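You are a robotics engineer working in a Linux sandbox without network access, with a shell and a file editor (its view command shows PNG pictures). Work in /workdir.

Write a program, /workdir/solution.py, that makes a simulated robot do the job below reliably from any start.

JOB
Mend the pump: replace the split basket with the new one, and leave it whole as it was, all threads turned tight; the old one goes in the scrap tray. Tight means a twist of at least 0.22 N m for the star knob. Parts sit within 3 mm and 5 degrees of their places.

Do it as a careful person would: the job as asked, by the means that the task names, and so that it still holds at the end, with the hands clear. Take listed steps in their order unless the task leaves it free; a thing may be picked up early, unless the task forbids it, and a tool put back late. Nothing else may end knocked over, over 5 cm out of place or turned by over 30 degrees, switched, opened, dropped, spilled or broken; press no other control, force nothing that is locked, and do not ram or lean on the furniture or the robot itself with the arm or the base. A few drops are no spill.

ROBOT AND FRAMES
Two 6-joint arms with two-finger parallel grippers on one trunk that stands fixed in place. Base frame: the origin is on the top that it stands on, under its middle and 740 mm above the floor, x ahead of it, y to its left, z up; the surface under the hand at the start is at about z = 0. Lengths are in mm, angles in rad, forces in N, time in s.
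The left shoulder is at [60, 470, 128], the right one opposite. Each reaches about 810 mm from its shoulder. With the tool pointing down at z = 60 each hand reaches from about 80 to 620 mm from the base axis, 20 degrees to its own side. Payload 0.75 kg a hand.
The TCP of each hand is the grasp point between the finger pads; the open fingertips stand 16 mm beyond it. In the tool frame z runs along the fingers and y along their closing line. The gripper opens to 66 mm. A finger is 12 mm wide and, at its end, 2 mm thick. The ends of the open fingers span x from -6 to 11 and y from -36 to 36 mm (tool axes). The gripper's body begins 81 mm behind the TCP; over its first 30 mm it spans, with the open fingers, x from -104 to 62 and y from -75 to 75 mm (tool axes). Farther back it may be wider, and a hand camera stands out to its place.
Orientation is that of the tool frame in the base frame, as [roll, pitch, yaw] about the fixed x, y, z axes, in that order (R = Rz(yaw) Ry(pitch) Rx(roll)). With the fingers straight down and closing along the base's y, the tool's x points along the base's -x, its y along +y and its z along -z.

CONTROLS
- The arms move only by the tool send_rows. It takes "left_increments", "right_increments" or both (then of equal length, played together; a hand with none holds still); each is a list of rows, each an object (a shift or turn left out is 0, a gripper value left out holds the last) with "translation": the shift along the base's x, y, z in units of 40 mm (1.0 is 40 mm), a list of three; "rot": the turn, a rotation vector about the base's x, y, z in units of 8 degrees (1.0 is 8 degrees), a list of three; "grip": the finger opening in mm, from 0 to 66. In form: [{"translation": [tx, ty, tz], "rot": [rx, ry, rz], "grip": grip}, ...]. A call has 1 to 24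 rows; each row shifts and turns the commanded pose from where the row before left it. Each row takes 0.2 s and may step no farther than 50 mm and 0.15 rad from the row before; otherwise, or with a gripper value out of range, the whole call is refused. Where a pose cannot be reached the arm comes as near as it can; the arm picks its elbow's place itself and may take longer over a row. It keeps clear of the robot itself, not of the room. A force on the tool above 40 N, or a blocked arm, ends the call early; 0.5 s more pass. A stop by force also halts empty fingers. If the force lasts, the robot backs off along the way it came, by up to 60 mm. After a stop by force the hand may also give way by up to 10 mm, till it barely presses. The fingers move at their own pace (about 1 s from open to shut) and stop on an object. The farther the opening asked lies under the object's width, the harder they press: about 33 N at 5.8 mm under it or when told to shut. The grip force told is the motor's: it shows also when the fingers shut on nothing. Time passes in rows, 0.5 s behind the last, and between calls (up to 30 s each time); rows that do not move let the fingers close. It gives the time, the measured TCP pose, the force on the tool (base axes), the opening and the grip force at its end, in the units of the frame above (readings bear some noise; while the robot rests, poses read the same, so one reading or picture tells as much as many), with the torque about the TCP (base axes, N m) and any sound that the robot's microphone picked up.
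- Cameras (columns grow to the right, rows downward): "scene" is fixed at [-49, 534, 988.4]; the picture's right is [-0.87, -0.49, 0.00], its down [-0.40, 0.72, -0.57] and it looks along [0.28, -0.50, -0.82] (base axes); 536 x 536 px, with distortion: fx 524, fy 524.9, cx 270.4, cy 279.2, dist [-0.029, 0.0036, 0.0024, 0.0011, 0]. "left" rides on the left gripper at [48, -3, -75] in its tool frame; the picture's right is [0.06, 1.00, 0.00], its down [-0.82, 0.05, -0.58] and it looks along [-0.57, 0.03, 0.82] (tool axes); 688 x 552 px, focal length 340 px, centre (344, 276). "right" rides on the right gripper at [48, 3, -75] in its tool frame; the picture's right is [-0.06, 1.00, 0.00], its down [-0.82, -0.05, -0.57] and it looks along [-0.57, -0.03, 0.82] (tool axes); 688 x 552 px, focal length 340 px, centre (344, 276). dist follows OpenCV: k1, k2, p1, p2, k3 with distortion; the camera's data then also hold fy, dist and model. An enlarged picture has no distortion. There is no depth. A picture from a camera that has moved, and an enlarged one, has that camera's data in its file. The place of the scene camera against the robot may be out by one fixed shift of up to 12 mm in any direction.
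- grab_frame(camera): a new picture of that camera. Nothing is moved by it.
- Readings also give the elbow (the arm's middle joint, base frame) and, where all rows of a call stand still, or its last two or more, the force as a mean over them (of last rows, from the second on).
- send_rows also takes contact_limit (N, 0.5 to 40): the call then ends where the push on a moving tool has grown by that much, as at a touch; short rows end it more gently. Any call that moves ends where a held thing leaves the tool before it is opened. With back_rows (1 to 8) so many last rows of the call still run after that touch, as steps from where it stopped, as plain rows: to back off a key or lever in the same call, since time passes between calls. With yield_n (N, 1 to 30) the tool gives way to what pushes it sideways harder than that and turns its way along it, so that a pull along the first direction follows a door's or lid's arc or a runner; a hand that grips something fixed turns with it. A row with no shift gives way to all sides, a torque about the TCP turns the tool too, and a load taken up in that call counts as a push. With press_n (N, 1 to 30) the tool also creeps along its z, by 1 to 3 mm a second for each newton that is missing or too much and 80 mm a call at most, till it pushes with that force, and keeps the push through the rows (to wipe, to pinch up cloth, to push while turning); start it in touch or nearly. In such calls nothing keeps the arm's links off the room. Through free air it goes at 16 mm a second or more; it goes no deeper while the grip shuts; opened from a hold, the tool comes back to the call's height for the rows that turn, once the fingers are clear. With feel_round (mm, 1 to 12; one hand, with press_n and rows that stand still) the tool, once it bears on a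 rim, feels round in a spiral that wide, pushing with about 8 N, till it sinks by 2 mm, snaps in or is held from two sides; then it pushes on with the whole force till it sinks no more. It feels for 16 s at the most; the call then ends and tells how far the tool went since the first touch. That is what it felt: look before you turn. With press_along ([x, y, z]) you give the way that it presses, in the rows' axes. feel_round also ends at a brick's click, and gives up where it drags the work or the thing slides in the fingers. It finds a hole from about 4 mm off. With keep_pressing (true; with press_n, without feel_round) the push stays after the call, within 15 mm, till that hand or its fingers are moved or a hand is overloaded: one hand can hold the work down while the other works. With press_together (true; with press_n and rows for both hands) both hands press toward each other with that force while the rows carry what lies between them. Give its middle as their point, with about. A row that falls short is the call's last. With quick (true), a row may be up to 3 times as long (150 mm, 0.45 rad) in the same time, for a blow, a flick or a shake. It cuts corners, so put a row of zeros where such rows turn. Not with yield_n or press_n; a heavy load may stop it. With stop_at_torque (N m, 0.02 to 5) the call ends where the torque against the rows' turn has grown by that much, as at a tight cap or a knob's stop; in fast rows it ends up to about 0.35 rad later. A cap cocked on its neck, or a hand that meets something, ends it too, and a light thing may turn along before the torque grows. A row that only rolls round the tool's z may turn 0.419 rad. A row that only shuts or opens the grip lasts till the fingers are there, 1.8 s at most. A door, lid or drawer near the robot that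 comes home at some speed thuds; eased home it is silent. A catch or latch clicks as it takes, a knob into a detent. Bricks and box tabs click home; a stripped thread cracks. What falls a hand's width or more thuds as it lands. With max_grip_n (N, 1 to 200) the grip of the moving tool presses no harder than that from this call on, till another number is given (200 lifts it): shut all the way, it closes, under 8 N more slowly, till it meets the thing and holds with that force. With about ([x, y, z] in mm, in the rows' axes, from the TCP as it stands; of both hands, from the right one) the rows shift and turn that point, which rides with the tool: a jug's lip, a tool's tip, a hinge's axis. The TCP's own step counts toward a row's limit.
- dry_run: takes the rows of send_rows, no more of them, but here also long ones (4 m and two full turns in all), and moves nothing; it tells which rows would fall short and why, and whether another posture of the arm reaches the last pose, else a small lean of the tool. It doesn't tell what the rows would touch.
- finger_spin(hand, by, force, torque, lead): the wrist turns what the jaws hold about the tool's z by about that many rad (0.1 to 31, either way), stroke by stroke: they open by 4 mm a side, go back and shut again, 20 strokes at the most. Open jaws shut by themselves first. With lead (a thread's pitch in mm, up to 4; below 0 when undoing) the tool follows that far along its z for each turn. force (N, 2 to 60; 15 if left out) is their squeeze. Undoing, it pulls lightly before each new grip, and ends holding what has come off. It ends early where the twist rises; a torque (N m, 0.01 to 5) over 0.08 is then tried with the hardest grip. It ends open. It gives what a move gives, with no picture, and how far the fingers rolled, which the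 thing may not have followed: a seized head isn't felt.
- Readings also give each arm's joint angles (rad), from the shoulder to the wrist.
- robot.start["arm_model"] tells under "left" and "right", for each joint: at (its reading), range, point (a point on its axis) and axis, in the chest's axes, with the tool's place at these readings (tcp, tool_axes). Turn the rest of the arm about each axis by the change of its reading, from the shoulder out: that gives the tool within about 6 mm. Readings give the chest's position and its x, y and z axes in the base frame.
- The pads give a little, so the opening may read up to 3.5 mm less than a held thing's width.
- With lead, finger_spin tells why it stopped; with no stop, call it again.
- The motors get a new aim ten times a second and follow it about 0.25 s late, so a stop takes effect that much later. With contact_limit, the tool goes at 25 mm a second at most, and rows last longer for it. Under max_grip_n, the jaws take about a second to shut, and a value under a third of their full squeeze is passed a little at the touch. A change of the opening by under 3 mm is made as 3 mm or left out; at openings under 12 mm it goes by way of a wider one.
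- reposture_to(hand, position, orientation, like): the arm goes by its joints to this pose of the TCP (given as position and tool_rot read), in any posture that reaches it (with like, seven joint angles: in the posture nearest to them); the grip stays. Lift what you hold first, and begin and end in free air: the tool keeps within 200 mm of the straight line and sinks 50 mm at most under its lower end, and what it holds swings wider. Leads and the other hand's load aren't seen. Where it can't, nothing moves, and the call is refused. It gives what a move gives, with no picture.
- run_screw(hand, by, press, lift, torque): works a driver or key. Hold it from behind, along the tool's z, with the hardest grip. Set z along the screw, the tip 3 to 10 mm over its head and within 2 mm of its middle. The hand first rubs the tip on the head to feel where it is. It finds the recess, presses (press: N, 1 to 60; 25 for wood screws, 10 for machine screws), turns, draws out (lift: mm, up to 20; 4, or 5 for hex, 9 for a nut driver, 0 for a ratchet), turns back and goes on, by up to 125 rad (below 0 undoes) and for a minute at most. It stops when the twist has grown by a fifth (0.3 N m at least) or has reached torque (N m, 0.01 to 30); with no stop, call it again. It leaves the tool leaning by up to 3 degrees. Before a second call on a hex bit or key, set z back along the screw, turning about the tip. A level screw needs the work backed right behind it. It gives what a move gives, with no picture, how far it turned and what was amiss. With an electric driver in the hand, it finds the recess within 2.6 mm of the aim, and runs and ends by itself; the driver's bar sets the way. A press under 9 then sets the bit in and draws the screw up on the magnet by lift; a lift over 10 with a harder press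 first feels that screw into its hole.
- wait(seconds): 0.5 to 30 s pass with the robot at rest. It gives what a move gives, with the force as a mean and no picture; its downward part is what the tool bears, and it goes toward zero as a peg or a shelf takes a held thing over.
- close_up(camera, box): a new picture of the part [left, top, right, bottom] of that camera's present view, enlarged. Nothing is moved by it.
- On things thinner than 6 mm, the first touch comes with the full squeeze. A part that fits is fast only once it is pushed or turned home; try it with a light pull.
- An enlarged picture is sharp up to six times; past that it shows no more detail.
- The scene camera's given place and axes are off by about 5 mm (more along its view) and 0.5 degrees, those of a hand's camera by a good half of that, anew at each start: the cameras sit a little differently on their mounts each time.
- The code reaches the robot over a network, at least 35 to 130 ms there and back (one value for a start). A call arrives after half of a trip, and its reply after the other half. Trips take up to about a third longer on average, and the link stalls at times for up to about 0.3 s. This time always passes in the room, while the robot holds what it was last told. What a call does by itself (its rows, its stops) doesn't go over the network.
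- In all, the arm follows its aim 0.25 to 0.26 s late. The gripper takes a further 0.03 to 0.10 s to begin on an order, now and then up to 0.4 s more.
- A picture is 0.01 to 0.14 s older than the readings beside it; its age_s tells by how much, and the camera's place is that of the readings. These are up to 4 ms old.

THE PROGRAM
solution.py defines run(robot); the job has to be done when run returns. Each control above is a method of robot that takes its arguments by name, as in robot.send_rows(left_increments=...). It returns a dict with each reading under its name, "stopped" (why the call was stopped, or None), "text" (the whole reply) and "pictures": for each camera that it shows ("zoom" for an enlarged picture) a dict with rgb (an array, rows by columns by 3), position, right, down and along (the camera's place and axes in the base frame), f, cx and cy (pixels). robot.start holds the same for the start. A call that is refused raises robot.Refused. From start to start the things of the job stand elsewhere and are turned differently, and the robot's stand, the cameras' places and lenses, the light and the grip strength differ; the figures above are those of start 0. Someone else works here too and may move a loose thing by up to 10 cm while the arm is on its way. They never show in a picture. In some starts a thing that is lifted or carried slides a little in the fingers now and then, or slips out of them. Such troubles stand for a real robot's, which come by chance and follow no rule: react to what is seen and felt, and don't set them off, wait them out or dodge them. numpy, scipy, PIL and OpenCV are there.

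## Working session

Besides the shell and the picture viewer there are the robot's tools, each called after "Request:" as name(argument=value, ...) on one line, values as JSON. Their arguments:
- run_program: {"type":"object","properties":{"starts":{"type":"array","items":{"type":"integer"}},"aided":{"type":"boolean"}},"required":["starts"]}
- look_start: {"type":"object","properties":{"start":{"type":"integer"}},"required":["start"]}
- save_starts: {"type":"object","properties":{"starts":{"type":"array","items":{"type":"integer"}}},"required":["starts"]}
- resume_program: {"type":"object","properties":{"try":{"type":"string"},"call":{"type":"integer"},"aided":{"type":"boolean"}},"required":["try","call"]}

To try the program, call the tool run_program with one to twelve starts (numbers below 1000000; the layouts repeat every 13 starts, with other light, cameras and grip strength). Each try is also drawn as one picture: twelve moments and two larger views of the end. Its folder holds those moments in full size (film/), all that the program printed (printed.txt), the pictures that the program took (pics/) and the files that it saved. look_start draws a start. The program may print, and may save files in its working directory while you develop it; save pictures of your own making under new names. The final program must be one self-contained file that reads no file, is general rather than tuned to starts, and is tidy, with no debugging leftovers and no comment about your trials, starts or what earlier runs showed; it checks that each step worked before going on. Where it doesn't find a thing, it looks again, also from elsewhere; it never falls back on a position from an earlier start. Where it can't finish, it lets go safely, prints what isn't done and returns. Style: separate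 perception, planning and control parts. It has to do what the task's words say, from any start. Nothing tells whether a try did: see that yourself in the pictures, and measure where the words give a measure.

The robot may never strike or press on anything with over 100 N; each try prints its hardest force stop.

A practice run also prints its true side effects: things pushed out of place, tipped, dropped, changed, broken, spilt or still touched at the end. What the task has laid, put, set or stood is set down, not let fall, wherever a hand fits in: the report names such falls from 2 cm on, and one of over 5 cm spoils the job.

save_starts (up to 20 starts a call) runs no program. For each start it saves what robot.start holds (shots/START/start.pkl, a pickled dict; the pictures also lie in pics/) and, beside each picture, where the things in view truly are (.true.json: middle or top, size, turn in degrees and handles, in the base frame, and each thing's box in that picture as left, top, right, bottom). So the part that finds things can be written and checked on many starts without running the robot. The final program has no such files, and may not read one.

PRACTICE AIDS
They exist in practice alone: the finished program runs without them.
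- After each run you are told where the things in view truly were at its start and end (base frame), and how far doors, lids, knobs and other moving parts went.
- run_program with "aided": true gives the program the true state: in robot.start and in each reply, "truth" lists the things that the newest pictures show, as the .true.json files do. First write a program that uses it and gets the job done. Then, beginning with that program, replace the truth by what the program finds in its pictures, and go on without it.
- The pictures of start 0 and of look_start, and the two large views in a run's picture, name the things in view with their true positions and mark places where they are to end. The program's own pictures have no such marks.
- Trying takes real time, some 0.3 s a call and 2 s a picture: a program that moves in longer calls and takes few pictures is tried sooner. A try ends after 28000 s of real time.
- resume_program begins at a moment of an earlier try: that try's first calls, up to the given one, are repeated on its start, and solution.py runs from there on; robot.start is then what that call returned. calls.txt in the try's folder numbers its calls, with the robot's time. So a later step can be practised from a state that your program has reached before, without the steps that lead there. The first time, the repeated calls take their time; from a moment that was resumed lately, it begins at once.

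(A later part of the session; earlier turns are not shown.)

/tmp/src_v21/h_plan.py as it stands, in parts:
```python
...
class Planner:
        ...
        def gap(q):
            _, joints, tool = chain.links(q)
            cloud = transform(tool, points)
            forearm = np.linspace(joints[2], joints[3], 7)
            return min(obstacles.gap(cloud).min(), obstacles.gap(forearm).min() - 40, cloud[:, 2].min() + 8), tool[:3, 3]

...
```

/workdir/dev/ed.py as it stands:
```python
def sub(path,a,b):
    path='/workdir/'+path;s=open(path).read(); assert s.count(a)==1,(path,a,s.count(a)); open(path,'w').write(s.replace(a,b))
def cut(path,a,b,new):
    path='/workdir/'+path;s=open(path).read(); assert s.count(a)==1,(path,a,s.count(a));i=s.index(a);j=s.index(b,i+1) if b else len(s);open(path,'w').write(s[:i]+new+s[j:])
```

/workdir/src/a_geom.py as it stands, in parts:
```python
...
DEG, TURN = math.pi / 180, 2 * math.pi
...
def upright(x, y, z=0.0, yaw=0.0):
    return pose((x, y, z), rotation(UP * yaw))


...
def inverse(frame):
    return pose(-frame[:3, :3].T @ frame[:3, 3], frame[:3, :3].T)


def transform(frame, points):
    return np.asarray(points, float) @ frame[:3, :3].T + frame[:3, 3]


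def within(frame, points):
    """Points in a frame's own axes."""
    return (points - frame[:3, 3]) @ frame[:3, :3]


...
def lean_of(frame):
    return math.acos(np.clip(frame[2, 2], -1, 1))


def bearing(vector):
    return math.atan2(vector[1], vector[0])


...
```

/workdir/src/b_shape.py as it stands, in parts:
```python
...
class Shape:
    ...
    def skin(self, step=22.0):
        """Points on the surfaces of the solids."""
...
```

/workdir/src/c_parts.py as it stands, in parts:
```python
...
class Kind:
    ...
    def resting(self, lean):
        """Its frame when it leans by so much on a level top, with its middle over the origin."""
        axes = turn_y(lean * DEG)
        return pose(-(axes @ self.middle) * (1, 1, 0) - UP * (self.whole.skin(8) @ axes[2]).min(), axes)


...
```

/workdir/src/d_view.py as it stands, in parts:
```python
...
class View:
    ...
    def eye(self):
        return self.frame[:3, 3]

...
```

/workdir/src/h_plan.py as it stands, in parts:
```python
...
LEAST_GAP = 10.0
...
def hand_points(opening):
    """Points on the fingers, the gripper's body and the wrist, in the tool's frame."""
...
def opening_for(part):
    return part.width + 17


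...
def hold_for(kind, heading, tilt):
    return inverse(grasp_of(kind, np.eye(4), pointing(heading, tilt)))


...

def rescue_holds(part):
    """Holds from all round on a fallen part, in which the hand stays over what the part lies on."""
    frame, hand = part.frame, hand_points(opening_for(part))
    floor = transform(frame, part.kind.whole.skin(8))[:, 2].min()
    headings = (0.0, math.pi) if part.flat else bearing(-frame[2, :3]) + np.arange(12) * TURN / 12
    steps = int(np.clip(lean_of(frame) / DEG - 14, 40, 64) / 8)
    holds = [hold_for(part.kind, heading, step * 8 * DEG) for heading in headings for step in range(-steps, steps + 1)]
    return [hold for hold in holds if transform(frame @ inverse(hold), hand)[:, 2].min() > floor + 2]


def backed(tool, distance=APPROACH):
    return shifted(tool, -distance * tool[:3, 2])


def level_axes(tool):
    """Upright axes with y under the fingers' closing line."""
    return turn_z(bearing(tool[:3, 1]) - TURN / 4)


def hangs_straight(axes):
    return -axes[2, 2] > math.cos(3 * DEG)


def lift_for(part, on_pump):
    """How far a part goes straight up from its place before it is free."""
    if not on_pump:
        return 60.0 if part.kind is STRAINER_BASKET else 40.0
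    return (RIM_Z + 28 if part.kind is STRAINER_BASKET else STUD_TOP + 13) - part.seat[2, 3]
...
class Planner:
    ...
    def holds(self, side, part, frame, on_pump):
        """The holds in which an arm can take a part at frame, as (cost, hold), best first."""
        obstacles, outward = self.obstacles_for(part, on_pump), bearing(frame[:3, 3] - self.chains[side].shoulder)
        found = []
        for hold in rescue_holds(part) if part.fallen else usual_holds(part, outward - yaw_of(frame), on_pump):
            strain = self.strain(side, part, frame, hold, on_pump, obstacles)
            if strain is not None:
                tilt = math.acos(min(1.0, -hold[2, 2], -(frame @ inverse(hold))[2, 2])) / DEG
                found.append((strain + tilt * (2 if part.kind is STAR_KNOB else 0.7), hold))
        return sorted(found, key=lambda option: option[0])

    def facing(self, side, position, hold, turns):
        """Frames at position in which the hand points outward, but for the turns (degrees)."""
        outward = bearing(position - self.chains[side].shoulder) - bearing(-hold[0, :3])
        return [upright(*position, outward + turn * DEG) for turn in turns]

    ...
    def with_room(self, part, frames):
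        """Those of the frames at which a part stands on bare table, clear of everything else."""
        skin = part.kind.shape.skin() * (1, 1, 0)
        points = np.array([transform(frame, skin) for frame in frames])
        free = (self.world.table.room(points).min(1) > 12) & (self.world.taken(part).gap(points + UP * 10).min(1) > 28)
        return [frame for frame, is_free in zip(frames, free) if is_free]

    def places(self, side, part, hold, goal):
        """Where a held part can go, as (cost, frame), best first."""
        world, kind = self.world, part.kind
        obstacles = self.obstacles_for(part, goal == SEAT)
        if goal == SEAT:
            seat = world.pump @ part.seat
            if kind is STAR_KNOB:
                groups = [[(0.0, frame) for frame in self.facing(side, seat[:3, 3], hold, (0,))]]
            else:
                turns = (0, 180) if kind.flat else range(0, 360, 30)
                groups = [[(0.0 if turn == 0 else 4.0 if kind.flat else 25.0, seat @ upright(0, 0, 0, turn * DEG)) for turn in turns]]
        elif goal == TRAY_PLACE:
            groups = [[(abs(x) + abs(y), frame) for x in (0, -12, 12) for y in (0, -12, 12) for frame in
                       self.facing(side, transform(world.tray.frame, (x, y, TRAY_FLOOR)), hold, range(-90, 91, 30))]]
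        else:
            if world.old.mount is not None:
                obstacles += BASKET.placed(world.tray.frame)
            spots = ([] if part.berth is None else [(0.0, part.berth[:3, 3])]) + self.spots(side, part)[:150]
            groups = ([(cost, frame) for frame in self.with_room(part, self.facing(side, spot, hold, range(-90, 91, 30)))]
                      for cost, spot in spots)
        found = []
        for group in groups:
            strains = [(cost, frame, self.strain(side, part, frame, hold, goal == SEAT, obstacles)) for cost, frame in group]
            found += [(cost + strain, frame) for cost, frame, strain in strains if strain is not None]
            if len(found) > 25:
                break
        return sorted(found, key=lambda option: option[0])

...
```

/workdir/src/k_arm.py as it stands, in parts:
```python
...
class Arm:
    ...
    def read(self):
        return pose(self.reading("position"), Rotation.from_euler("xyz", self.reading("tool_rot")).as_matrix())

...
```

```bash
cd /workdir && cat src/n_scout.py src/z_main.py
```

```text
# =============================================================================
# Control: finding things
# =============================================================================


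class Scout:
    """Finds things: any camera may guess where one is, a hand's camera makes sure."""

    MIDDLE = np.array([200.0, 0.0, 0.0])

    def __init__(self, robot, world, hands):
        self.robot, self.world, self.hands = robot, world, hands
        self.shift = np.zeros(3)    # of the scene camera from its given place
        self.hand = None            # the one at work

    def engage(self, side):
        """A hand, once the other one is out of its way."""
        for other in self.hands.values():
            if other.side != side:
                other.rest()
        self.hand = self.hands[side]
        return self.hand

    def nearest(self, point):
        return min(self.hands, key=lambda side: length(point - self.hands[side].arm.chain.shoulder))

    def overview(self):
        """A new picture from the scene camera, with the arms masked out."""
        view = View(self.robot.grab_frame(camera="scene")["pictures"]["scene"])
        view.frame = shifted(view.frame, self.shift)
        for hand in self.hands.values():
            _, joints, tool = hand.arm.chain.links(hand.arm.q)
            view.block(joints[1:3], 45)
            view.block(joints[2:4], 45)
            view.block(transform(tool, hand.points()))
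        return view

    def views(self, near):
        """Pictures to search in, each with the middle and half the side of the area that it is good for."""
        if near is not None:
            with suppress(Mishap):
                yield self.engage(self.nearest(near)).look_at(near * (1, 1, 0), 400), near * (1, 1, 0), 250
        for hand in self.hands.values():
            hand.rest()
        yield self.overview(), self.MIDDLE, 520
        for swing in (40, 0, 75):
            for side in self.hands:
                hand = self.engage(side)
                hand.rest(swing * DEG)
                view = hand.view()
                yield view, (view.eye + 350 * view.frame[:3, 2]) * (1, 1, 0), 300
            yield self.overview(), self.MIDDLE, 520

    def guesses(self, shape, period, near, taken=()):
        """Frames at which a shape seems to stand, away from the taken ones, as long as there are views."""
        for view, centre, half in self.views(near):
            for fit in candidates(view, shape, period, centre, half, taken)[:2]:
                if fit.is_good(0.35, 16):
                    yield levelled(fit.frame, 0.0)

    def find_pump(self, side=None, but=None):
        """Make sure of the pump's place, with the given hand if the pump is still there; but is a part that may be off it."""
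        world = self.world
        if side is not None:
            hand = self.engage(side)
            if hand.see_pump(hand.look_at(transform(world.pump, UP * 200), 260), (NUDGED, MOVED), but=but):
                return
        for guess in self.guesses(world.pump_shape(but), TURN, None if side is None else world.pump[:3, 3]):
            hand = self.engage(self.nearest(guess[:3, 3]))
            with suppress(Mishap):
                if hand.see_pump(hand.look_at(transform(guess, UP * 200), 290), (GUESSED,), guess, but):
                    return
        raise Failure("the pump is nowhere to be seen")

    def find(self, part, side=None):
        """Make sure of the place of a part that is not on the pump."""
        def shows(side, guess, drift):
            hand, top = self.engage(side), transform(part.frame if guess is None else guess, 2 * part.kind.middle)
            with suppress(Mishap):
                return hand.see_loose(hand.look_at(top, 280), part, drift, guess)

        if part.frame is not None:
            part.trail = part.frame[:3, 3]
            if shows(side or self.nearest(part.trail), None, MOVED):
                return
            if part.kind.leans:
                return self.search(part)
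        for guess in self.guesses(part.kind.shape, part.kind.period, part.trail, self.world.twins(part)):
            if shows(self.nearest(guess[:3, 3]), guess, GUESSED):
                return
        raise Failure(f"the {part.name} is nowhere to be seen")

    def sightings(self, view, part, centre, half):
        """Fits of a part that may lie in any way up to half mm from centre, best first; its twin is masked out."""
        world = self.world
        for twin in world.twins(part):
            view.block(transform(twin, part.kind.shape.skin()), 3)
        return fallen_candidates(view, part.kind, world.landing_areas(part, centre, half), [(world.things(part), np.eye(4))])

    def inspect(self, part, point):
        """Look closely at how a part stands or lies near a point; tells whether it is there."""
        world, hand = self.world, self.engage(self.nearest(point))
        view = hand.look_at(point, 230)
        if length((point - world.pump[:3, 3])[:2]) < 150:
            hand.see_pump(view, but=part)
        fit = by_merit(fit_freely(view, part.kind, guess.frame, hand.in_the_way(part), 9)
                       for guess in self.sightings(view, part, point, 70)[:4])[0]
        if fit.is_good(0.62, 60):
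            world.note_landing(part, fit.frame)
            if lean_of(fit.frame) < 12 * DEG and fit.frame[2, 3] < 12:
                hand.see_loose(view, part, GUESSED, levelled(fit.frame, 0.0))
        return fit.is_good(0.62, 60)

    def search(self, part):
        """Find a part, from its trail outward, in whatever way it has come to rest."""
        tried = []
        for view, centre, half in self.views(part.trail):
            for guess in self.sightings(view, part, centre, half)[:6]:
                point = transform(guess.frame, part.kind.middle)
                if guess.is_good(0.5, 40) and all(length(point - other) > 60 for other in tried):
                    tried.append(point)
                    with suppress(Mishap):
                        if self.inspect(part, point):
                            return
        raise Failure(f"the {part.name} is nowhere to be seen")

    def sees_on_pump(self, part):
        """Look at how a part sits on the pump; tells whether it is there."""
        view = self.hand.look_at(transform(self.world.frame_of(part), UP * part.kind.handle), 200)
        self.hand.see_pump(view, (NUDGED, MOVED), but=part)
        return self.hand.see_mount(view, part, spread(3, 3, 4, 3, 3, 4))

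    def track(self, part):
        """Find out where a part is after a mishap."""
        world = self.world
        if world.frame_of(part) is not None:
            part.trail = world.frame_of(part)[:3, 3]
        if part.frame is None and length((part.trail - (world.pump @ part.seat)[:3, 3])[:2]) < 80:
            part.mount = part.seat
            self.find_pump(self.hand.side, part)
        self.search(part)

    def review(self):
        """Follow, from the scene camera, things that have been moved; tells whether there were any."""
        world, view = self.world, self.overview()
        before = [world.pump] + [part.frame for part in world.parts]
        world.pump = followed(view, world.pump_shape(), TURN, world.pump, (), [(world.loose(), np.eye(4))])
        for part in world.parts:
            if part.frame is not None and not part.fallen:
                part.frame = followed(view, part.kind.shape, part.kind.period, part.frame, world.twins(part),
                                      [(world.things(part), np.eye(4))])
        return any(then is not now for then, now in zip(before, [world.pump] + [part.frame for part in world.parts]))

    @staticmethod
    def calibrate(hand):
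        for swing in (20, 0, 50):
            hand.rest(swing * DEG)
            if hand.arm.calibrate():
                return
        raise Failure(f"the {hand.side} camera does not show its fingers")

    def survey(self):
        """Find the pump, the new basket and the tray."""
        world = self.world
        for side in self.hands:
            self.calibrate(self.engage(side))
        self.find_pump()
        self.find_pump(max(self.hands, key=lambda side: side != self.nearest(world.pump[:3, 3])))
        for hand in self.hands.values():
            hand.rest()
        view = self.overview()
        fit = search_shape(view, world.pump_shape(), world.pump, spread(20, 20, 0.1, 0.01, 0.01, 0.01), radius=24)
        if fit.is_good(0.4):
            self.shift = (world.pump - fit.frame)[:3, 3]
        self.find(world.new)
        self.find(world.tray)

    def map_table(self, swings):
        """Add what the cameras show of the bare table, with each arm swung in by these angles (degrees)."""
        world = self.world
        for side in self.hands:
            hand = self.engage(side)
            for swing in swings:
                hand.rest(swing * DEG)
                for view, weight in ((self.overview(), 0.3), (hand.view(), 1.0)):
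                    world.table.observe(view, weight, world.things(), world.things() + ROBOT)


# =============================================================================
# Control: the job
# =============================================================================


class Job:
    def __init__(self, robot):
        self.world = world = World()
        arms = [Arm(robot, side) for side in ("left", "right")]
        self.planner = Planner(world, {arm.side: arm.chain for arm in arms})
        self.hands = {arm.side: Hand(arm, world, self.planner) for arm in arms}
        self.scout = Scout(robot, world, self.hands)
        self.steps = ([(part, ANYWHERE) for part in world.knobs + [world.bar, world.lid]] + [(world.old, TRAY_PLACE)]
                      + [(part, SEAT) for part in [world.new, world.lid, world.bar] + world.knobs])

    def run(self):
        self.prepare()
        self.work()
        self.scout.review()
        if not self.is_in_tray(self.world.old):
            self.steps.append((self.world.old, TRAY_PLACE))
            self.work()

    def work(self):
        while self.steps:
            self.bring(*self.steps[0])
            self.steps.pop(0)

    def prepare(self):
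        self.scout.survey()
        for swings in ((45, 0), (90, 20)):
            self.scout.map_table(swings)
            if self.planner.keep_berths():
                return
        raise Failure("there is no room on the table for the parts")

    def bring(self, part, goal):
        """Carry a part, and put right what goes wrong, till it is seen at its goal."""
        trouble = None
        for _ in range(10):
            try:
                if trouble is not None:
                    self.empty_hand(part)
                    self.scout.track(part)
                    trouble = None
                else:
                    self.carry(part, goal)
                if self.has_arrived(part, goal):
                    return
            except Mishap as mishap:
                trouble = mishap
        raise Failure(str(trouble or f"the {part.name} does not come to rest at its place"))

    def plan(self, part, goal):
        way = self.planner.carry(part, goal)
        if way is None:
            raise Failure(f"no hand can bring the {part.name} to the {goal}")
        return way

    def carry(self, part, goal):
        """Take a part to its goal, or a stage toward it."""
        scout = self.scout
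        scout.review()
        side = self.plan(part, goal).side
        if goal == TRAY_PLACE:
            scout.find(self.world.tray)
        if goal == SEAT or part.mount is not None:
            scout.find_pump(side)
        if part.mount is None:
            scout.find(part, side)
        way = self.plan(part, goal)
        hand, fallen = scout.engage(way.side), part.fallen
        if goal == SEAT and part.kind is STAR_KNOB and part.mount is not None and not part.tight:
            hand.screw_home(part, False)
        else:
            hand.take(part, way.hold)
        if hand.part is not None:
            self.put(hand, way.goal, way.relay)
            if fallen:
                scout.track(part)
            elif way.goal != SEAT:
                hand.see_closely(part)

    def put(self, hand, goal, place=None):
        """Bring the held part to a place at its goal, planning anew where things have been moved meanwhile."""
        for _ in range(3):
            places = [place] if place is not None else [frame for _, frame in self.planner.places(hand.side, hand.part, hand.hold, goal)]
            place = hand.hover(places, goal == SEAT)
            if not self.scout.review():
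                break
            place = None
        else:
            raise Mishap("things don't stay where they are")
        if goal == SEAT:
            hand.fit_on(place)
        else:
            hand.set_down(place)

    def empty_hand(self, part):
        hand = self.scout.hand
        hand.come_clear(part)
        if hand.part is not None:
            self.put(hand, ANYWHERE)

    def has_arrived(self, part, goal):
        if goal == SEAT:
            return part.mount is not None and (part.tight or part.kind is not STAR_KNOB) and self.is_seated(part)
        if part.frame is None or goal == ANYWHERE:
            return part.frame is not None and not part.fallen
        if length((part.frame - self.world.tray.frame)[:2, 3]) < 110:
            self.scout.find(self.world.tray, self.scout.hand.side)
        return self.is_in_tray(part)

    def is_in_tray(self, part):
        middle = within(self.world.tray.frame, transform(part.frame, part.kind.middle))
        return np.abs(middle[:2]).max() < 40 and middle[2] < 72

    def is_seated(self, part):
        """Look at how a part sits on the pump."""
        if not self.scout.sees_on_pump(part):
            raise Mishap(f"the {part.name} is not on the pump")
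        miss = difference(part.mount, part.seat)
        turn = wrap(yaw_of(part.mount) - yaw_of(part.seat), part.kind.period) if part.kind.flat else 0.0
        if length(miss[:2]) > 4.5 or abs(miss[2]) > 2.8 or max(lean_of(part.mount), abs(turn)) > 4 * DEG:
            return False
        part.mount, part.berth = levelled(part.mount, part.seat[2, 3]), None
        return True

    def leave(self):
        """Set down what is still held and take the hands away."""
        for _ in range(3 if self.steps and self.scout.hand is not None else 0):
            with suppress(Mishap, Failure):
                self.empty_hand(self.steps[0][0])
                break
        for hand in self.hands.values():
            with suppress(Mishap, Failure):
                hand.rest()


def run(robot):
    job = Job(robot)
    try:
        job.run()
    except (Failure, Mishap) as trouble:
        print(f"Stopped: {trouble}.")
        print("Not done: " + "; ".join(f"{part.name} to the {goal}" for part, goal in job.steps) + ".")
    job.leave()
```

```bash
cd /workdir && cat mk.sh ev.sh dev/go.py dev/inject.py dev/ps3.py dev/ps2.py; ls runs | tail -15; ls dev
```

```text
#!/bin/sh
cd /workdir; cat src/*.py dev/x.py "$@" > solution.py
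#!/bin/sh
grep -E "=====|!!|WATCH|FOLLOWED|REPLY|FAILED|TRACK|DROP|INSPECT|plan |seated|Traceback|Error" /workdir/runs/$1/notes.txt | grep -v "torque grew" | uniq | cut -c1-${2:-200}
def main(R): whole(fresh(R))
# dev only: lets a carried part go at a random moment
DROP=dict(when=lambda part:True,armed=False,rng=np.random.default_rng())
_hover=Hand.hover
def hover(s,places,on_pump):
    DROP['armed']=DROP['when'](s.part);DROP['name']=s.part.name
    try: return _hover(s,places,on_pump)
    finally: DROP['armed']=False
Hand.hover=hover
_send=Arm.send
def send(s,steps,grip=None,**o):
    if not DROP['armed'] or len(steps)<4: return _send(s,steps,grip,**o)
    DROP['armed']=False
    k=int(DROP["rng"].integers(1,min(len(steps)-2,9)))
    rows=[{"translation":[float(v) for v in x[:3]/40],"rot":[float(v) for v in x[3:]/(8*DEG)]} for x in steps[:k+4]]
    rows[k]['grip']=min(66.,s.opening+20)
    at=s.aim[:3,3]+sum(x[:3] for x in steps[:k+1]);note('DROP',DROP['name'],'row',k,'of',len(steps),'at',at,'v',steps[k][:3]*5)
    for f in range(0,len(rows),24): s.reply=s.robot.send_rows(**{f"{s.side}_increments":rows[f:f+24]})
    s.aim=None;s.grip(0)
    raise Mishap('the held thing left the tool')
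Arm.send=send
exec(open('/workdir/dev/fv.py').read().split("if __name__")[0])
import time
rng=np.random.default_rng(0)
for r in sys.argv[2:]:
    n,J=Up(open(sorted(glob.glob(rundir(r)+'/ck/*star_knob_table*'))[0],'rb')).load();W,P=J.world,J.planner;out=[];t0=time.time()
    for trial in range(6):
        part,lean={'b':(W.new,82),'k':(W.knobs[0],57),'K':(W.knobs[0],90)}[sys.argv[1]]
        home=(part.berth if part.frame is None else part.frame);keep=part.frame,part.mount;part.mount=part.frame=None
        for _ in range(200):
            f=upright(*(home[:2,3]+rng.normal(0,60,2)),0,rng.uniform(0,TURN))@part.kind.resting(lean)
            sk=transform(f,part.kind.shape.skin())
            if (W.things()+ROBOT).gap(sk).min()>5 and W.table.clearance(sk).min()>0: break
        part.frame=f;c=P.carry(part,SEAT)
        if c is None: out.append('NONE(%.0f,%.0f y%.0f gap%.0f)'%(*f[:2,3],yaw_of(f)/DEG,(W.things(part)+ROBOT).gap(sk).min()))
        else:
            tool=f@inverse(c.hold);ch=P.chains[c.side];part.frame=None
            dst=P.places(c.side,part,c.hold,ANYWHERE)[0][1];pts=np.vstack([hand_points(40.),transform(c.hold,part.kind.shape.skin())])
            rt=P.route(c.side,shifted(tool,UP*lift_for(part,False)),shifted(dst@inverse(c.hold),UP*lift_for(part,False)),pts,W.things()+NO_GO)
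            part.frame=f;r0=P.route(c.side,P.rest_pose(c.side),backed(tool),hand_points(opening_for(part)),W.things()+NO_GO)
            out.append('%s t%.0f/%.0f c%.0f r%s%s'%(c.side[0],math.degrees(math.acos(-c.hold[2,2]))*np.sign(-c.hold[0,2]),math.degrees(math.acos(-tool[2,2])),c.cost,len(r0) if r0 else 'X',len(rt) if rt else 'X'))
        part.frame,part.mount=keep
    print(int(r.split('start')[1])%13,' | '.join(out),'%.0fs'%(time.time()-t0),flush=True)
exec(open('/workdir/dev/fv.py').read().split("if __name__")[0])
exec(open('/workdir/dev/plansim.py').read().split("if __name__")[0].split('\n',1)[1])
for r in sys.argv[1:]:
    n,J=Up(open(sorted(glob.glob(rundir(r)+'/ck/*star_knob_table*'))[0],'rb')).load()
    s=int(r.split('start')[1])%13
    print(r,'L',s,' '.join(sim(s,WP=(J.world,J.planner))),flush=True)
027_start57
027_start58
027_start59
027_start60
027_start61
027_start62
027_start63
028_start66
028_start68
028_start69
028_start70
028_start71
028_start74
028_start75
028_start76
bundle.py
dbg.py
drops.py
dv.py
ed.py
env.py
fv.py
go.py
inject.py
kin.py
ld.py
old
plansim.py
pm.py
ps2.py
ps3.py
r1.py
raw.py
remap.py
sc.py
sysid.py
t1.py
t2.py
tmap.py
umap.py
x.py
xlib.py
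```

```bash
cd /workdir && cat dev/x.py dev/ed.py dev/drops.py | head -260
```

```text
# ---------------- dev harness ----------------
import pickle,time,os,traceback,functools,glob
np.set_printoptions(precision=1,suppress=True,linewidth=220)
G=globals()
class Rec:
    """logs calls; keeps notes in a file instead of stdout"""
    def __init__(s,robot):
        s.r=robot;s.start=robot.start;s.Refused=robot.Refused;s.log=[];s.truth=robot.start.get('truth');s.n=0;s.pics=0;s.t=robot.start.get('t',0);s.known={}
    def __getattr__(s,name):
        f=getattr(s.r,name)
        def g(**k):
            s.n+=1
            try: r=f(**k)
            except s.Refused as e:
                note('REFUSED',name,e);raise
            s.t=r.get('t',s.t)
            if r.get('pictures'): s.pics+=1
            if 'truth' in r:s.truth=r['truth']
            if 'truth' in r: watch(s,r)
            s.log.append((s.n,name,k,{a:(b if a!='pictures' else {c:{x:y for x,y in p.items() if x!='rgb'} for c,p in b.items()}) for a,b in r.items()}))
            extra=[l for l in r['text'].split('\n') if l and not l.startswith(('left_','right_','t:','chest','taken','left joints allow','right joints allow','hardest press','stops so far'))]
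            if extra and name!='grab_frame' and name!='close_up': note('   REPLY',name,extra)
            return r
        return g
    def save(s): pickle.dump(s.log,open('log.pkl','wb'))
def watch(s,r):
    T=r['truth'];T=T['things'] if isinstance(T,dict) else T;job=JOB[0]
    held=[h.part.name for h in job.hands.values() if h.part is not None] if job else []
    for t in T:
        if 'centre' not in t or t['name'] in held:continue
        old=s.known.setdefault(t['name'],[]);c=np.array(t['centre'])
        near=min(old,key=lambda o:length(o-c),default=None)
        if near is None or length(near-c)>6:
            if near is not None: note('WATCH',t['name'],near,'->',c,t['yaw'],t.get('tilt'))
            old.append(c)
NOTE=open('notes.txt','w');REC=[None];JOB=[None];DEPTH=[0]
def note(*a): print(f'{REC[0].n if REC[0] else 0:4d}',' '*DEPTH[0],*a,file=NOTE,flush=True)
def tthings(name):
    T=REC[0].truth or []
    if isinstance(T,dict): T=T['things']
    return [t for t in T if t['name']==name]
def tinfo(name): return [(t.get('centre',t.get('top')),t['yaw'],t.get('tilt')) for t in tthings(name)]
def d6(d): return np.r_[d[:3],np.degrees(d[3:])]
def brief(f): return None if f is None else np.r_[f[:3,3],math.degrees(yaw_of(f)),math.degrees(lean_of(f))]
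def show(a,tag,goal=None):
    note(tag,'p',a.tool[:3,3],'' if goal is None else d6(difference(a.tool,goal)),'F',a.reading('force'),'tw %.2f'%a.twist,'w',a.opening,a.reading('finger_force'))
class Pk(pickle.Pickler):
    def persistent_id(s,o):
        if o is REC[0]: return '@robot'
        if isinstance(o,(type,Kind,Shape)):
            for k,v in G.items():
                if v is o and (not isinstance(o,type) or o.__module__==Job.__module__): return k
class Up(pickle.Unpickler):
    def persistent_load(s,k): return REC[0] if k=='@robot' else G[k]
def dump(obj,path):
    with open(path,'wb') as f: Pk(f).dump(obj)
def checkpoint(tag):
    os.makedirs('ck',exist_ok=True);dump((REC[0].n,JOB[0]),f'ck/{REC[0].n:04d}_{tag}.pkl')
def trace(cls,name,after=None,before=None):
    f=getattr(cls,name)
    @functools.wraps(f)
    def g(s,*a,**k):
        if before: before(s,*a,**k)
        DEPTH[0]+=1
        try: r=f(s,*a,**k)
        except (Mishap,Failure) as e:
            if not getattr(e,'told',0): e.told=1;note('!!',type(e).__name__,name,e)
            raise
        finally: DEPTH[0]-=1
        if after: after(s,r,*a,**k)
        return r
    setattr(cls,name,g)
FITS=[]
def keepfit(tag,view,shape,frame,fit,others):
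    FITS.append((REC[0].n,REC[0].pics,tag,view.frame.copy(),np.packbits(view.blocked),shape,frame,fit.frame,fit.support,fit.count,list(others)))
_fit_part=fit_part
def fit_part(view,kind,frame,doubt,pivot,others=(),radius=15):
    f=_fit_part(view,kind,frame,doubt,pivot,others,radius);keepfit('part',view,kind.shape,frame,f,others)
    note('fit part %.2f/%d'%(f.support,f.count),d6(difference(f.frame,frame)),'pic',REC[0].pics);return f
def _m(s,r,view,shape,frame,drift,others=()):
    keepfit('match',view,shape,frame,r[0],others);note('match',s.side,drift,'%.2f/%d'%(r[0].support,r[0].count),d6(difference(r[0].frame,frame)),'pic',REC[0].pics)
trace(Arm,'match',_m)
trace(Arm,'locate',lambda s,r,*a,**k:note('-> ',brief(r),'err',d6(s.error.at(s.q,s.load))))
trace(Arm,'calibrate',lambda s,r,*a:note('calibrate',s.side,r,s.mount[:3,3]))
trace(Arm,'settle',lambda s,r,goal,*a,**k:show(s,'settled',goal))
trace(Arm,'sweep',lambda s,r,goals,*a,**k:show(s,f'swept {s.side} {len(goals)}',goals[-1]))
trace(Arm,'send')
DRIVES=[]
_drive=Arm.drive
def drive(s,postures,free=True,**o):
    s.sync();q0=s.q;a0=s.chain.angles(s.aim);st=s.friction.state.copy();aims=[];send=s.send
    def spy(steps,*a,**k):
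        p=s.aim
        for x in steps: p=nudge(x,p[:3,3])@p;aims.append(s.chain.angles(p))
        return send(steps,*a,**k)
    s.send=spy
    try: return _drive(s,postures,free,**o)
    finally:
        del s.send;DRIVES.append(dict(n=REC[0].n,side=s.side,q0=q0,a0=a0,due=postures[-1],aims=np.array(aims),q=s.q,free=free,load=s.load,state=st,burden=s.chain.burden(s.q)))
Arm.drive=drive
def _believed(s,r,part,*a,**k):
    f=s.world.frame_of(part)
    note(part.name,'believed',None if f is None else brief(f@pose(UP*part.kind.shape.edges[:,2].max()/2)),'true',tinfo(part.name))
trace(Hand,'see_closely',_believed)
trace(Knobwork,'look',lambda s,r:(_believed(s,r,s.knob),note('pump true',tinfo('pool pump'))))
trace(Hand,'see_hold',lambda s,r,view:note('held',s.part.name,brief(s.arm.tool@s.hold@pose(UP*s.part.kind.shape.edges[:,2].max()/2)),'true',tinfo(s.part.name),'hold',s.hold[:3,3]))
trace(Knobwork,'stroke',lambda s,r,turn,*a:(show(s.arm,'stroke %.2f -> %.2f %s z%.1f'%(turn,r[0],r[1],s.knob.mount[2,3]),s.grasp(s.turn))))
trace(Hand,'clasp',lambda s,r,*a:show(s.arm,'clasp'))
trace(Hand,'lift',lambda s,r,*a:show(s.arm,'lifted'))
trace(Hand,'lower',lambda s,r,frame,beyond:show(s.arm,'lowered %.1f'%r,s.over(frame,0)))
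trace(Knobwork,'comes_off',lambda s,r,*a:show(s.arm,'comes_off %s'%r))
for _n in('screw','tighten','unscrew'): trace(Knobwork,_n,before=(lambda n:lambda s,*a,**k:note('#',n,'swing %.2f'%s.swing))(_n))
for _n in('take','set_down','fit_on','reach','travel'): trace(Hand,_n,before=(lambda n:lambda s,*a,**k:n=='travel' or note('#',n,s.side))(_n))
trace(Scout,'find',_believed,lambda s,part,*a:note('# find',part.name))
trace(Scout,'find_pump',lambda s,r,*a:note('pump',brief(s.world.pump),'true',tinfo('strainer lid'),tinfo('pool pump')),lambda s,*a:note('# find pump'))
trace(Job,'plan',lambda s,r,part,goal:note('plan',r.side,'tilt %.0f cost %.0f'%(math.degrees(math.acos(min(1,-r.hold[2,2])))*np.sign(1e-9-r.hold[0,2]),r.cost),brief(r.relay)))
trace(Job,'is_seated',lambda s,r,part:(note('seated',r,brief(part.mount)),_believed(s,r,part)))
trace(Job,'is_in_tray',lambda s,r,part:note('in tray',r))
trace(Job,'empty_hand',before=lambda s,part:(note('# EMPTY HAND'),checkpoint('mishap')))
trace(Scout,'track',_believed,lambda s,part:note('# TRACK',part.name))
trace(Scout,'sees_on_pump',lambda s,r,part:note('on pump',r))
trace(Scout,'search',before=lambda s,part:note('# SEARCH',part.name))
trace(Scout,'sightings',lambda s,r,view,part,c,half:note('sightings',c,half,'pic',REC[0].pics,' | '.join('%.2f/%d %s'%(g.support,g.count,brief(g.frame@pose(part.kind.middle))) for g in r[:3])))
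trace(Scout,'inspect',lambda s,r,part,p:(note('INSPECT',r,'mount' if part.mount is not None else 'fallen' if part.fallen else 'standing'),_believed(s,r,part)))
_fit_freely=fit_freely
def fit_freely(view,kind,frame,others,radius):
    f=_fit_freely(view,kind,frame,others,radius);keepfit('free',view,kind.whole,frame,f,others)
    note('fit free %.2f/%d'%(f.support,f.count),d6(difference(f.frame@pose(kind.middle),frame@pose(kind.middle))),'pic',REC[0].pics);return f
_followed=followed
def followed(view,shape,period,frame,taken,others):
    r=_followed(view,shape,period,frame,taken,others)
    if r is not frame: note('FOLLOWED',len(shape.edges),brief(frame),'->',brief(r),'pic',REC[0].pics)
    return r
_roll=Arm.roll
def roll(s,angle,*a,**k):
    r=_roll(s,angle,*a,**k)
    if abs(angle-.03)<1e-9: note('tw %.2f'%s.twist)
    return r
Arm.roll=roll
_run=run
def _b(s,part,goal):
    checkpoint(part.name.replace(' ','_')+'_'+goal);note('=====',part.name,goal,'t',REC[0].t,'real %.0f'%(time.time()-T0))
trace(Job,'bring',before=_b)
trace(Job,'carry')
T0=time.time()
def fresh(R):
    JOB[0]=Job(R);return JOB[0]
def resume(R,path):
    with open(glob.glob(path)[0],'rb') as f: R.n,JOB[0]=Up(f).load()
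    JOB[0].prepare=lambda:None;del JOB[0].prepare;Job.prepare=lambda s:None
    return JOB[0]
def whole(job):
    try: job.run()
    except (Failure,Mishap) as e: note('FAILED',repr(e));print('FAILED',e);checkpoint('failed')
    job.leave()
def run(robot):
    R=REC[0]=Rec(robot)
    try: main(R)
    except Exception as e:
        note(traceback.format_exc()[-1500:] if not isinstance(e,(Mishap,Failure)) else repr(e));print('EXC',repr(e))
    finally:
        print('real %.0f'%(time.time()-T0),'steps left',len(JOB[0].steps) if JOB[0] else None)
        note('END t',R.t,'real %.0f'%(time.time()-T0));R.save();dump(FITS,'fits.pkl');dump(DRIVES,'drives.pkl');checkpoint('end')
def sub(path,a,b):
    path='/workdir/'+path;s=open(path).read(); assert s.count(a)==1,(path,a,s.count(a)); open(path,'w').write(s.replace(a,b))
def cut(path,a,b,new):
    path='/workdir/'+path;s=open(path).read(); assert s.count(a)==1,(path,a,s.count(a));i=s.index(a);j=s.index(b,i+1) if b else len(s);open(path,'w').write(s[:i]+new+s[j:])
VIEWS=[]
def landed(job,part):
    T=[t for t in tthings(part.name) if 'centre' in t]
    tw=[f[:3,3] for f in job.world.twins(part)] if part.kind is STAR_KNOB else []
    T=[t for t in T if all(length((np.array(t['centre'])-w)[:2])>22 for w in tw)]
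    return min(T,key=lambda t:length((np.array(t['centre'])-part.trail)[:2]),default=None)
def keepview(job,tag,view,part,t,drop):
    import copy
    w=job.world
    VIEWS.append(dict(drop=drop,tag=tag,name=part.name,png=cv2.imencode('.png',view.rgb)[1],focal=view.focal,centre=view.centre,dist=view.dist,frame=view.frame.copy(),blocked=np.packbits(view.blocked),
       truth=t,trail=part.trail,pump=w.pump,parts=[(p.mount,p.frame) for p in w.parts],index=w.parts.index(part),bare=np.packbits(w.table.bare)))
    pickle.dump(VIEWS,open('views.pkl','wb'))
def main(R):
    job=fresh(R);job.prepare();sc=job.scout;w=job.world
    for drop,(part,goal) in enumerate([(w.new,ANYWHERE)]+job.steps[:5]):
        note('=====',part.name,goal)
        try: job.carry(part,goal)
        except (Mishap,Failure) as e:
            if 'left the tool' not in str(e):
                if part.mount is not None: return
                continue
            try:
                sc.hand.come_clear(part)
                for h in job.hands.values(): h.rest()
                v=sc.overview();checkpoint('dropscene');t=landed(job,part);note('SEEN scene pic',R.pics,t);first=len(VIEWS);keepview(job,'scene',v,part,t,drop)
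                for k,d in enumerate((400,280,200)):
                    p=part.trail*(1,1,0) if t is None or k==0 else np.array(t['centre'])
                    if p[2]<-50: break
                    with suppress(Mishap):
                        v=sc.engage(sc.nearest(p)).look_at(p,d);t=landed(job,part) or t;note('SEEN',sc.hand.side,'pic',R.pics,t);keepview(job,str(d),v,part,t,drop)
                for v in VIEWS[first:]: v['truth']=t
                note('LANDED',part.name,'trail',part.trail,'pump',brief(job.world.pump),None if t is None else (t['centre'],t['yaw'],t['tilt'],t['foot_top_z']))
                if t is not None and t['centre'][2]>0 and t['centre'][2]<80: part.frame=upright(*t['centre'][:2],0,t['yaw']*DEG)
                elif t is not None and length((np.array(t['centre'])-(w.pump@part.seat)[:3,3])[:2])<30 and part is not w.old: return
            except Mishap as e: note('X',e)
    pickle.dump(VIEWS,open('views.pkl','wb'))
```

```bash
cd /workdir && cp -r src bak/src_029 && python3 - <<'E'
exec(open('dev/ed.py').read())
cut('src/h_plan.py','def rescue_holds(part):','def backed(','''def rescue_holds(part):
    """Holds from all round on a fallen part, in which the hand stays clear of the part and over what it lies on."""
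    frame, shape, hand = part.frame, part.kind.whole, hand_points(opening_for(part))
    floor = transform(frame, shape.skin(8))[:, 2].min()
    headings = (0.0, math.pi) if part.flat else bearing(-frame[2, :3]) + np.arange(12) * TURN / 12
    steps = int(np.clip(lean_of(frame) / DEG + 24, 40, 112) / 8)
    holds = [hold_for(part.kind, heading, step * 8 * DEG) for heading in headings for step in range(-steps, steps + 1)]
    return [hold for hold in holds if transform(frame @ inverse(hold), hand)[:, 2].min() > floor + 2
            and shape.gap(within(hold, hand)).min() > 0 and abs((frame @ inverse(hold))[2, 1]) < 0.6]


def tilt_of(hold):
    """How far the fingers lean from the held part's axis."""
    return math.acos(np.clip(-hold[2, 2], -1, 1))


def stance(kind, hold):
    """How a held part meets the table at the origin: upright, or leaning as far as it takes to keep the hand up."""
    body, behind = hand_points(kind.width), upright(0, 0, 0, -bearing(-hold[2, :3]))
    for lean in range(0, 91, 4):
        frame = inverse(behind) @ kind.resting(-lean) @ behind if lean else np.eye(4)
        if transform(frame @ inverse(hold), body[body[:, 2] < -30])[:, 2].min() > LEAST_GAP + 2:
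            break
    return frame


''')
sub('src/h_plan.py','''                tilt = math.acos(min(1.0, -hold[2, 2], -(frame @ inverse(hold))[2, 2])) / DEG
''','''                tilt = max(tilt_of(hold), tilt_of(frame @ inverse(hold))) / DEG
''')
sub('src/h_plan.py','''            groups = ([(cost, frame) for frame in self.with_room(part, self.facing(side, spot, hold, range(-90, 91, 30)))]
                      for cost, spot in spots)
''','''            standing = stance(kind, hold)
            groups = ([(cost, frame @ standing) for frame in self.with_room(part, self.facing(side, spot, hold, range(-90, 91, 30)))]
                      for cost, spot in spots)
''')
E
cat dev/fv.py | head -30; cat dev/plansim.py
```

```text
exec(open('/workdir/dev/env.py').read())
import sys
G=globals()
class Up(pickle.Unpickler):
    def persistent_load(s,k): return None if k=='@robot' else G[k]
def rundir(r): return sorted(glob.glob(f'/workdir/runs/*{r}*'))[-1] if not str(r).startswith('/') else r
def fits(r): return Up(open(rundir(r)+'/fits.pkl','rb')).load()
def ckpt(r,pat): return Up(open(sorted(glob.glob(rundir(r)+'/ck/*'+pat+'*'))[-1],'rb')).load()
def pics(r): return [p for p in sorted(glob.glob(rundir(r)+'/pics/*.png')) if not os.path.basename(p).startswith('000')]
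def fview(r,f):
    v=View(load(pics(r)[f[1]-1]),f[3]);v.blocked=np.unpackbits(f[4])[:v.blocked.size].reshape(v.blocked.shape);return v
def fdraw(r,f,scale=1,which=7,gain=1.3):
    v=fview(r,f);im=draw(v,[(f[5],f[which],f[10])],scale,gain);cv2.putText(im,f'{f[0]} p{f[1]} {f[2]} {f[8]:.2f}/{f[9]}',(5,20),0,.7,(255,255,0),2);return im
if __name__=='__main__':
    r=sys.argv[1];F=fits(r);want=[int(a) for a in sys.argv[2:]]
    sheet([fdraw(r,f) for f in F if f[1] in want],cols=3,scale=1 if len(want)<3 else .75)
exec(open('/workdir/dev/env.py').read())
import time,sys
def setup(s):
    st=pickle.load(open(f'/workdir/shots/{s}/start.pkl','rb'));W=World();W.pump=truth(s,'strainer lid');W.new.frame=truth(s,'new basket');W.tray.frame=truth(s,'scrap tray')
    v=View(st['pictures']['scene']);f=search_shape(v,W.pump_shape(),W.pump,spread(15,15,.1,.01,.01,.01),radius=21);v.frame=W.pump@inverse(f.frame)@v.frame
    W.table.observe(v,1,W.things(),W.things()+ROBOT);return W,Planner(W,{k:Chain(st,k) for k in('left','right')})
def sim(s,pre=None,WP=None):
    W,P=WP or setup(s);out=[];t0=time.time()
    if pre: pre(W)
    L=[t for t in truth(s) if t['name']=='leaflet'];leaf=Shape()
    for t in L: leaf=joined(box((-210,-96+z*.72,z),(210,97,z+20)) for z in range(0,260,20)).placed(upright(*t['centre'][:2],0,t['yaw']*DEG))
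    worst=1e3;out.append(str(P.keep_berths()))
    for part,goal in [(k,ANYWHERE) for k in W.knobs+[W.bar,W.lid]]+[(W.old,TRAY_PLACE)]+[(k,SEAT) for k in [W.new,W.lid,W.bar]+W.knobs]:
        for leg in range(3):
            c=P.carry(part,goal)
            if c is None: out.append(part.name+' NONE');return out
            src=W.frame_of(part);on=part.mount is not None
            dst=c.relay if c.relay is not None else P.places(c.side,part,c.hold,goal)[0][1];to=goal==SEAT and c.relay is None
            part.mount=part.frame=None
            a,b=shifted(src@inverse(c.hold),UP*lift_for(part,on)),shifted(dst@inverse(c.hold),UP*lift_for(part,to))
            pts=np.vstack([hand_points(opening_for(part)),transform(c.hold,part.kind.shape.skin())])
            r=P.route(c.side,a,b,pts,W.things()+NO_GO);ch=P.chains[c.side]
            if r:
                Q=[ch.angles(x) for x in [src@inverse(c.hold),a]+r+[dst@inverse(c.hold)]]
                worst=min([worst]+[leaf.gap(transform(ch.tool(q),pts)).min() for u,w in zip(Q,Q[1:]) for q in np.linspace(u,w,8)])
            if to: part.mount=inverse(W.pump)@dst
            else: part.frame=dst
            out.append(f"{part.name.split()[-1][:3]}:{c.side[0]}{math.degrees(math.acos(min(1,-c.hold[2,2]))):.0f}c{c.cost:.0f}"+(f"@{dst[0,3]:.0f},{dst[1,3]:.0f}" if not to and goal!=TRAY_PLACE else '')+('R' if c.relay is not None else '')+f"/{len(r) if r else 'X'}")
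            if c.relay is None:break
    return out+[f'leaf{worst:.0f}',f'{time.time()-t0:.0f}s']
if __name__=='__main__':
    for s in map(int,sys.argv[1:]): print(s,' '.join(sim(s)),flush=True)
```

```bash
cd /workdir && grep -h -E "LANDED|DROP" runs/028_*/notes.txt | sed -E 's/pump \[[^]]*\]//' | cut -c1-170
```

```text
 103    DROP star knob row 5 of 22 at [283.3 195.9 340.3] v [  98.9  -34.9 -125.4]
 119  LANDED star knob trail [329.4 207.9 259.5]  None
 168    DROP star knob row 4 of 24 at [199.9  98.  358.5] v [76.6 17.8 50. ]
 183  LANDED star knob trail [250.5  90.8 289.3]  None
 196    DROP clamp bar row 5 of 24 at [273.1 171.8 325.8] v [  94.6  -11.3 -134. ]
 212  LANDED clamp bar trail [318.4 196.7 259.3]  None
 227    DROP strainer lid row 8 of 20 at [315.  176.5 284.8] v [  87.7   34.9 -139.5]
 243  LANDED strainer lid trail [350.5 221.9 141.3]  None
 261    DROP split basket row 1 of 18 at [179.9  93.5 358.3] v [-2.   4.8 98.7]
 276  LANDED split basket trail [240.9  32.1 258.8]  None
 137    DROP star knob row 2 of 16 at [ 295.1 -135.3  303.4] v [  -8.9 -154.5  -18.6]
 153  LANDED star knob trail [ 308.  -153.   215.5]  None
 191    DROP star knob row 5 of 24 at [214.7 -97.1 342.3] v [  91.7   50.8 -137. ]
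 207  LANDED star knob trail [259.3 -97.6 271. ]  None
 221    DROP clamp bar row 2 of 27 at [259.8 -86.2 332.1] v [ 89.8 -97.6  87.8]
 236  LANDED clamp bar trail [ 290.9 -107.1  306.5]  None
 249    DROP strainer lid row 5 of 24 at [ 225.7 -145.4  371.3] v [ 79.7 -14.6 -53.6]
 264  LANDED strainer lid trail [ 275.  -156.5  265.9]  None
 283    DROP split basket row 1 of 19 at [207.7   7.5 368.3] v [  3.6 108.7  77.4]
 298  LANDED split basket trail [203.3  68.2 265.3]  None
  63    DROP new basket row 4 of 25 at [ 342.9 -384.9  311.1] v [-18.4  -8.3 123.4]
  78  LANDED new basket trail [ 317.3 -348.3  203.6]  ([257.0, -459.0, 46.0], -96.0, 82, [-28.0, 120.0])
 174    DROP star knob row 5 of 22 at [145.6 -91.3 321.7] v [-156.4  -77.3   -4.6]
 190  LANDED star knob trail [  84.2 -131.7  271.8]  ([483.0, -132.0, 16.0], -21.0, 56, [-13.0, 46.0])
 231    DROP star knob row 6 of 29 at [ 246.7 -150.5  347.1] v [ 82.8 -21.3 -44.6]
 246  LANDED star knob trail [ 314.5 -167.8  274.4]  ([238.0, -141.0, 182.0], -8.0, 45, [152.0, 212.0])
 259    DROP clamp bar row 1 of 26 at [256.3 -82.9 315.8] v [ 80.4 -72.9  74.7]
 274  LANDED clamp bar trail [ 306.  -120.4  319.1]  ([228.0, -48.0, 228.0], 9.0, 11, [206.0, 251.0])
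 119    DROP star knob row 3 of 25 at [288.2 -48.  334.2] v [ 53.3 -53.8 -32.4]
 131  LANDED star knob trail [333.2 -84.5 261.1]  ([735.0, -507.0, -723.0], -26.0, 59, [-749.0, -698.0])
 169    DROP star knob row 2 of 31 at [164.3 -37.5 348.1] v [126.8  -3.2  91.2]
 185  LANDED star knob trail [228.2 -26.9 314.9]  ([499.0, 327.0, 20.0], 0.0, 90, [-6.0, 47.0])
 199    DROP clamp bar row 1 of 30 at [214.5 -57.5 316.5] v [ 80.6 -73.5  75. ]
 214  LANDED clamp bar trail [262.1 -95.8 320.8]  ([188.0, -112.0, 187.0], 13.0, 90, [174.0, 200.0])
 228    DROP strainer lid row 3 of 22 at [267.9 -32.4 381.6] v [106.  -11.4  83. ]
 243  LANDED strainer lid trail [329.7 -25.2 289. ]  ([238.0, -18.0, 210.0], -83.0, 42, [147.0, 274.0])
 262    DROP split basket row 3 of 19 at [199.8  70.1 378. ] v [ -6.4 112.7  65.1]
 277  LANDED split basket trail [233.   76.3 230.2]  ([181.0, 209.0, 46.0], -87.0, 82, [-15.0, 106.0])
  47    DROP new basket row 4 of 20 at [ 361.6 -451.1  186.2] v [22.1 30.3  3.2]
  63  LANDED new basket trail [ 374.7 -426.5   62.5]  ([357.0, -446.0, 64.0], -58.0, 0, [0.0, 127.0])
 164    DROP star knob row 7 of 16 at [ 473.6 -112.1  193.9] v [  64.1  -34.4 -151.8]
 180  LANDED star knob trail [ 497.6 -143.9   75.2]  ([616.0, -333.0, 16.0], -53.0, 56, [-13.0, 46.0])
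 219    DROP star knob row 4 of 16 at [ 115.4 -106.6  264. ] v [  -8.    57.8 -171.5]
 231  LANDED star knob trail [102.1 -97.5 146.5]  ([-391.0, 92.0, -724.0], 4.0, 56, [-753.0, -694.0])
 245    DROP clamp bar row 6 of 27 at [192.4  47.6 333. ] v [-16.1  22.5 -35.5]
 262  LANDED clamp bar trail [179.3  72.2 273.6]  ([184.0, 150.0, 7.0], 15.0, 0, [0.0, 14.0])
 276    DROP strainer lid row 1 of 27 at [303.5 -32.5 348.6] v [104.    9.3  71.4]
 291  LANDED strainer lid trail [381.  -14.6 329.3]  ([274.0, -26.0, 189.0], -84.0, 5, [156.0, 222.0])
  48    DROP new basket row 8 of 11 at [ 431.4 -418.8  188.6] v [0. 0. 0.]
  64  LANDED new basket trail [ 420.4 -421.6   55.4]  ([340.0, -349.0, 46.0], 43.0, 82, [-35.0, 126.0])
 102    DROP star knob row 7 of 24 at [152.5 161.3 323.7] v [-85.4   5.4 -84.2]
 118  LANDED star knob trail [ 81.3 178.4 217.3]  None
 165    DROP star knob row 3 of 18 at [174.6 160.6 293.3] v [57.3 77.8 -7.2]
 181  LANDED star knob trail [200.2 189.2 208.6]  None
 195    DROP clamp bar row 3 of 25 at [276.6  85.4 329.9] v [106.3  15.7  74.7]
 210  LANDED clamp bar trail [308.9  71.1 309.1]  None
 224    DROP strainer lid row 1 of 25 at [193.2 139.6 313.5] v [  4.2 149.    0.7]
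 240  LANDED strainer lid trail [200.8 183.2 236.9]  None
  46    DROP new basket row 8 of 16 at [ 438.2 -531.5  195.7] v [ 80.8 -32.6  -7.5]
  62  LANDED new basket trail [ 473.2 -536.5   64.4]  ([422.0, -516.0, 64.0], -38.0, 0, [0.0, 127.0])
 105    DROP star knob row 3 of 17 at [383.6 -47.1 300.2] v [154.5  -8.4   6.3]
 121  LANDED star knob trail [427.2 -31.3 243.5]  None
 158    DROP star knob row 6 of 17 at [  91.3 -198.7  215.4] v [ -89.5   28.6 -132.6]
 174  LANDED star knob trail [  39.4 -199.6  128.3]  None
 187    DROP clamp bar row 7 of 21 at [355.  -81.3 291.9] v [ 81.5  -2.6 -86.3]
 203  LANDED clamp bar trail [407.3 -84.5 197.9]  None
 229  LANDED strainer lid trail [198.1 -78.5 219.4]  None
  91    DROP star knob row 7 of 27 at [291.6 177.2 338.9] v [ 87.3  55.4 -54. ]
 107  LANDED star knob trail [351.1 223.7 257.2]  ([274.0, 155.0, 186.0], -149.0, 0, [171.0, 200.0])
 156    DROP star knob row 8 of 18 at [341.1 323.1 192.1] v [  40.9  122.2 -130.7]
 172  LANDED star knob trail [342.6 392.8  85. ]  ([325.0, 190.0, 17.0], -178.0, 61, [-15.0, 48.0])
 186    DROP clamp bar row 7 of 37 at [312.5 229.6 330.3] v [ 20.3  37.8 -26.4]
 201  LANDED clamp bar trail [325.7 250.9 282.7]  ([283.0, 268.0, 7.0], 151.0, 180, [0.0, 14.0])
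 214    DROP strainer lid row 8 of 39 at [144.1 150.8 382.5] v [-122.8  -28.4    4.8]
 227  LANDED strainer lid trail [ 46.7 135.8 326.7]  ([-171.0, 65.0, 31.0], -32.0, 141, [-47.0, 109.0])
 244    DROP split basket row 8 of 33 at [282.   78.3 407.3] v [-34.4 -31.3  -0.4]
 259  LANDED split basket trail [275.1   4.2 294.3]  ([302.0, 103.0, 117.0], 49.0, 0, [53.0, 180.0])
```

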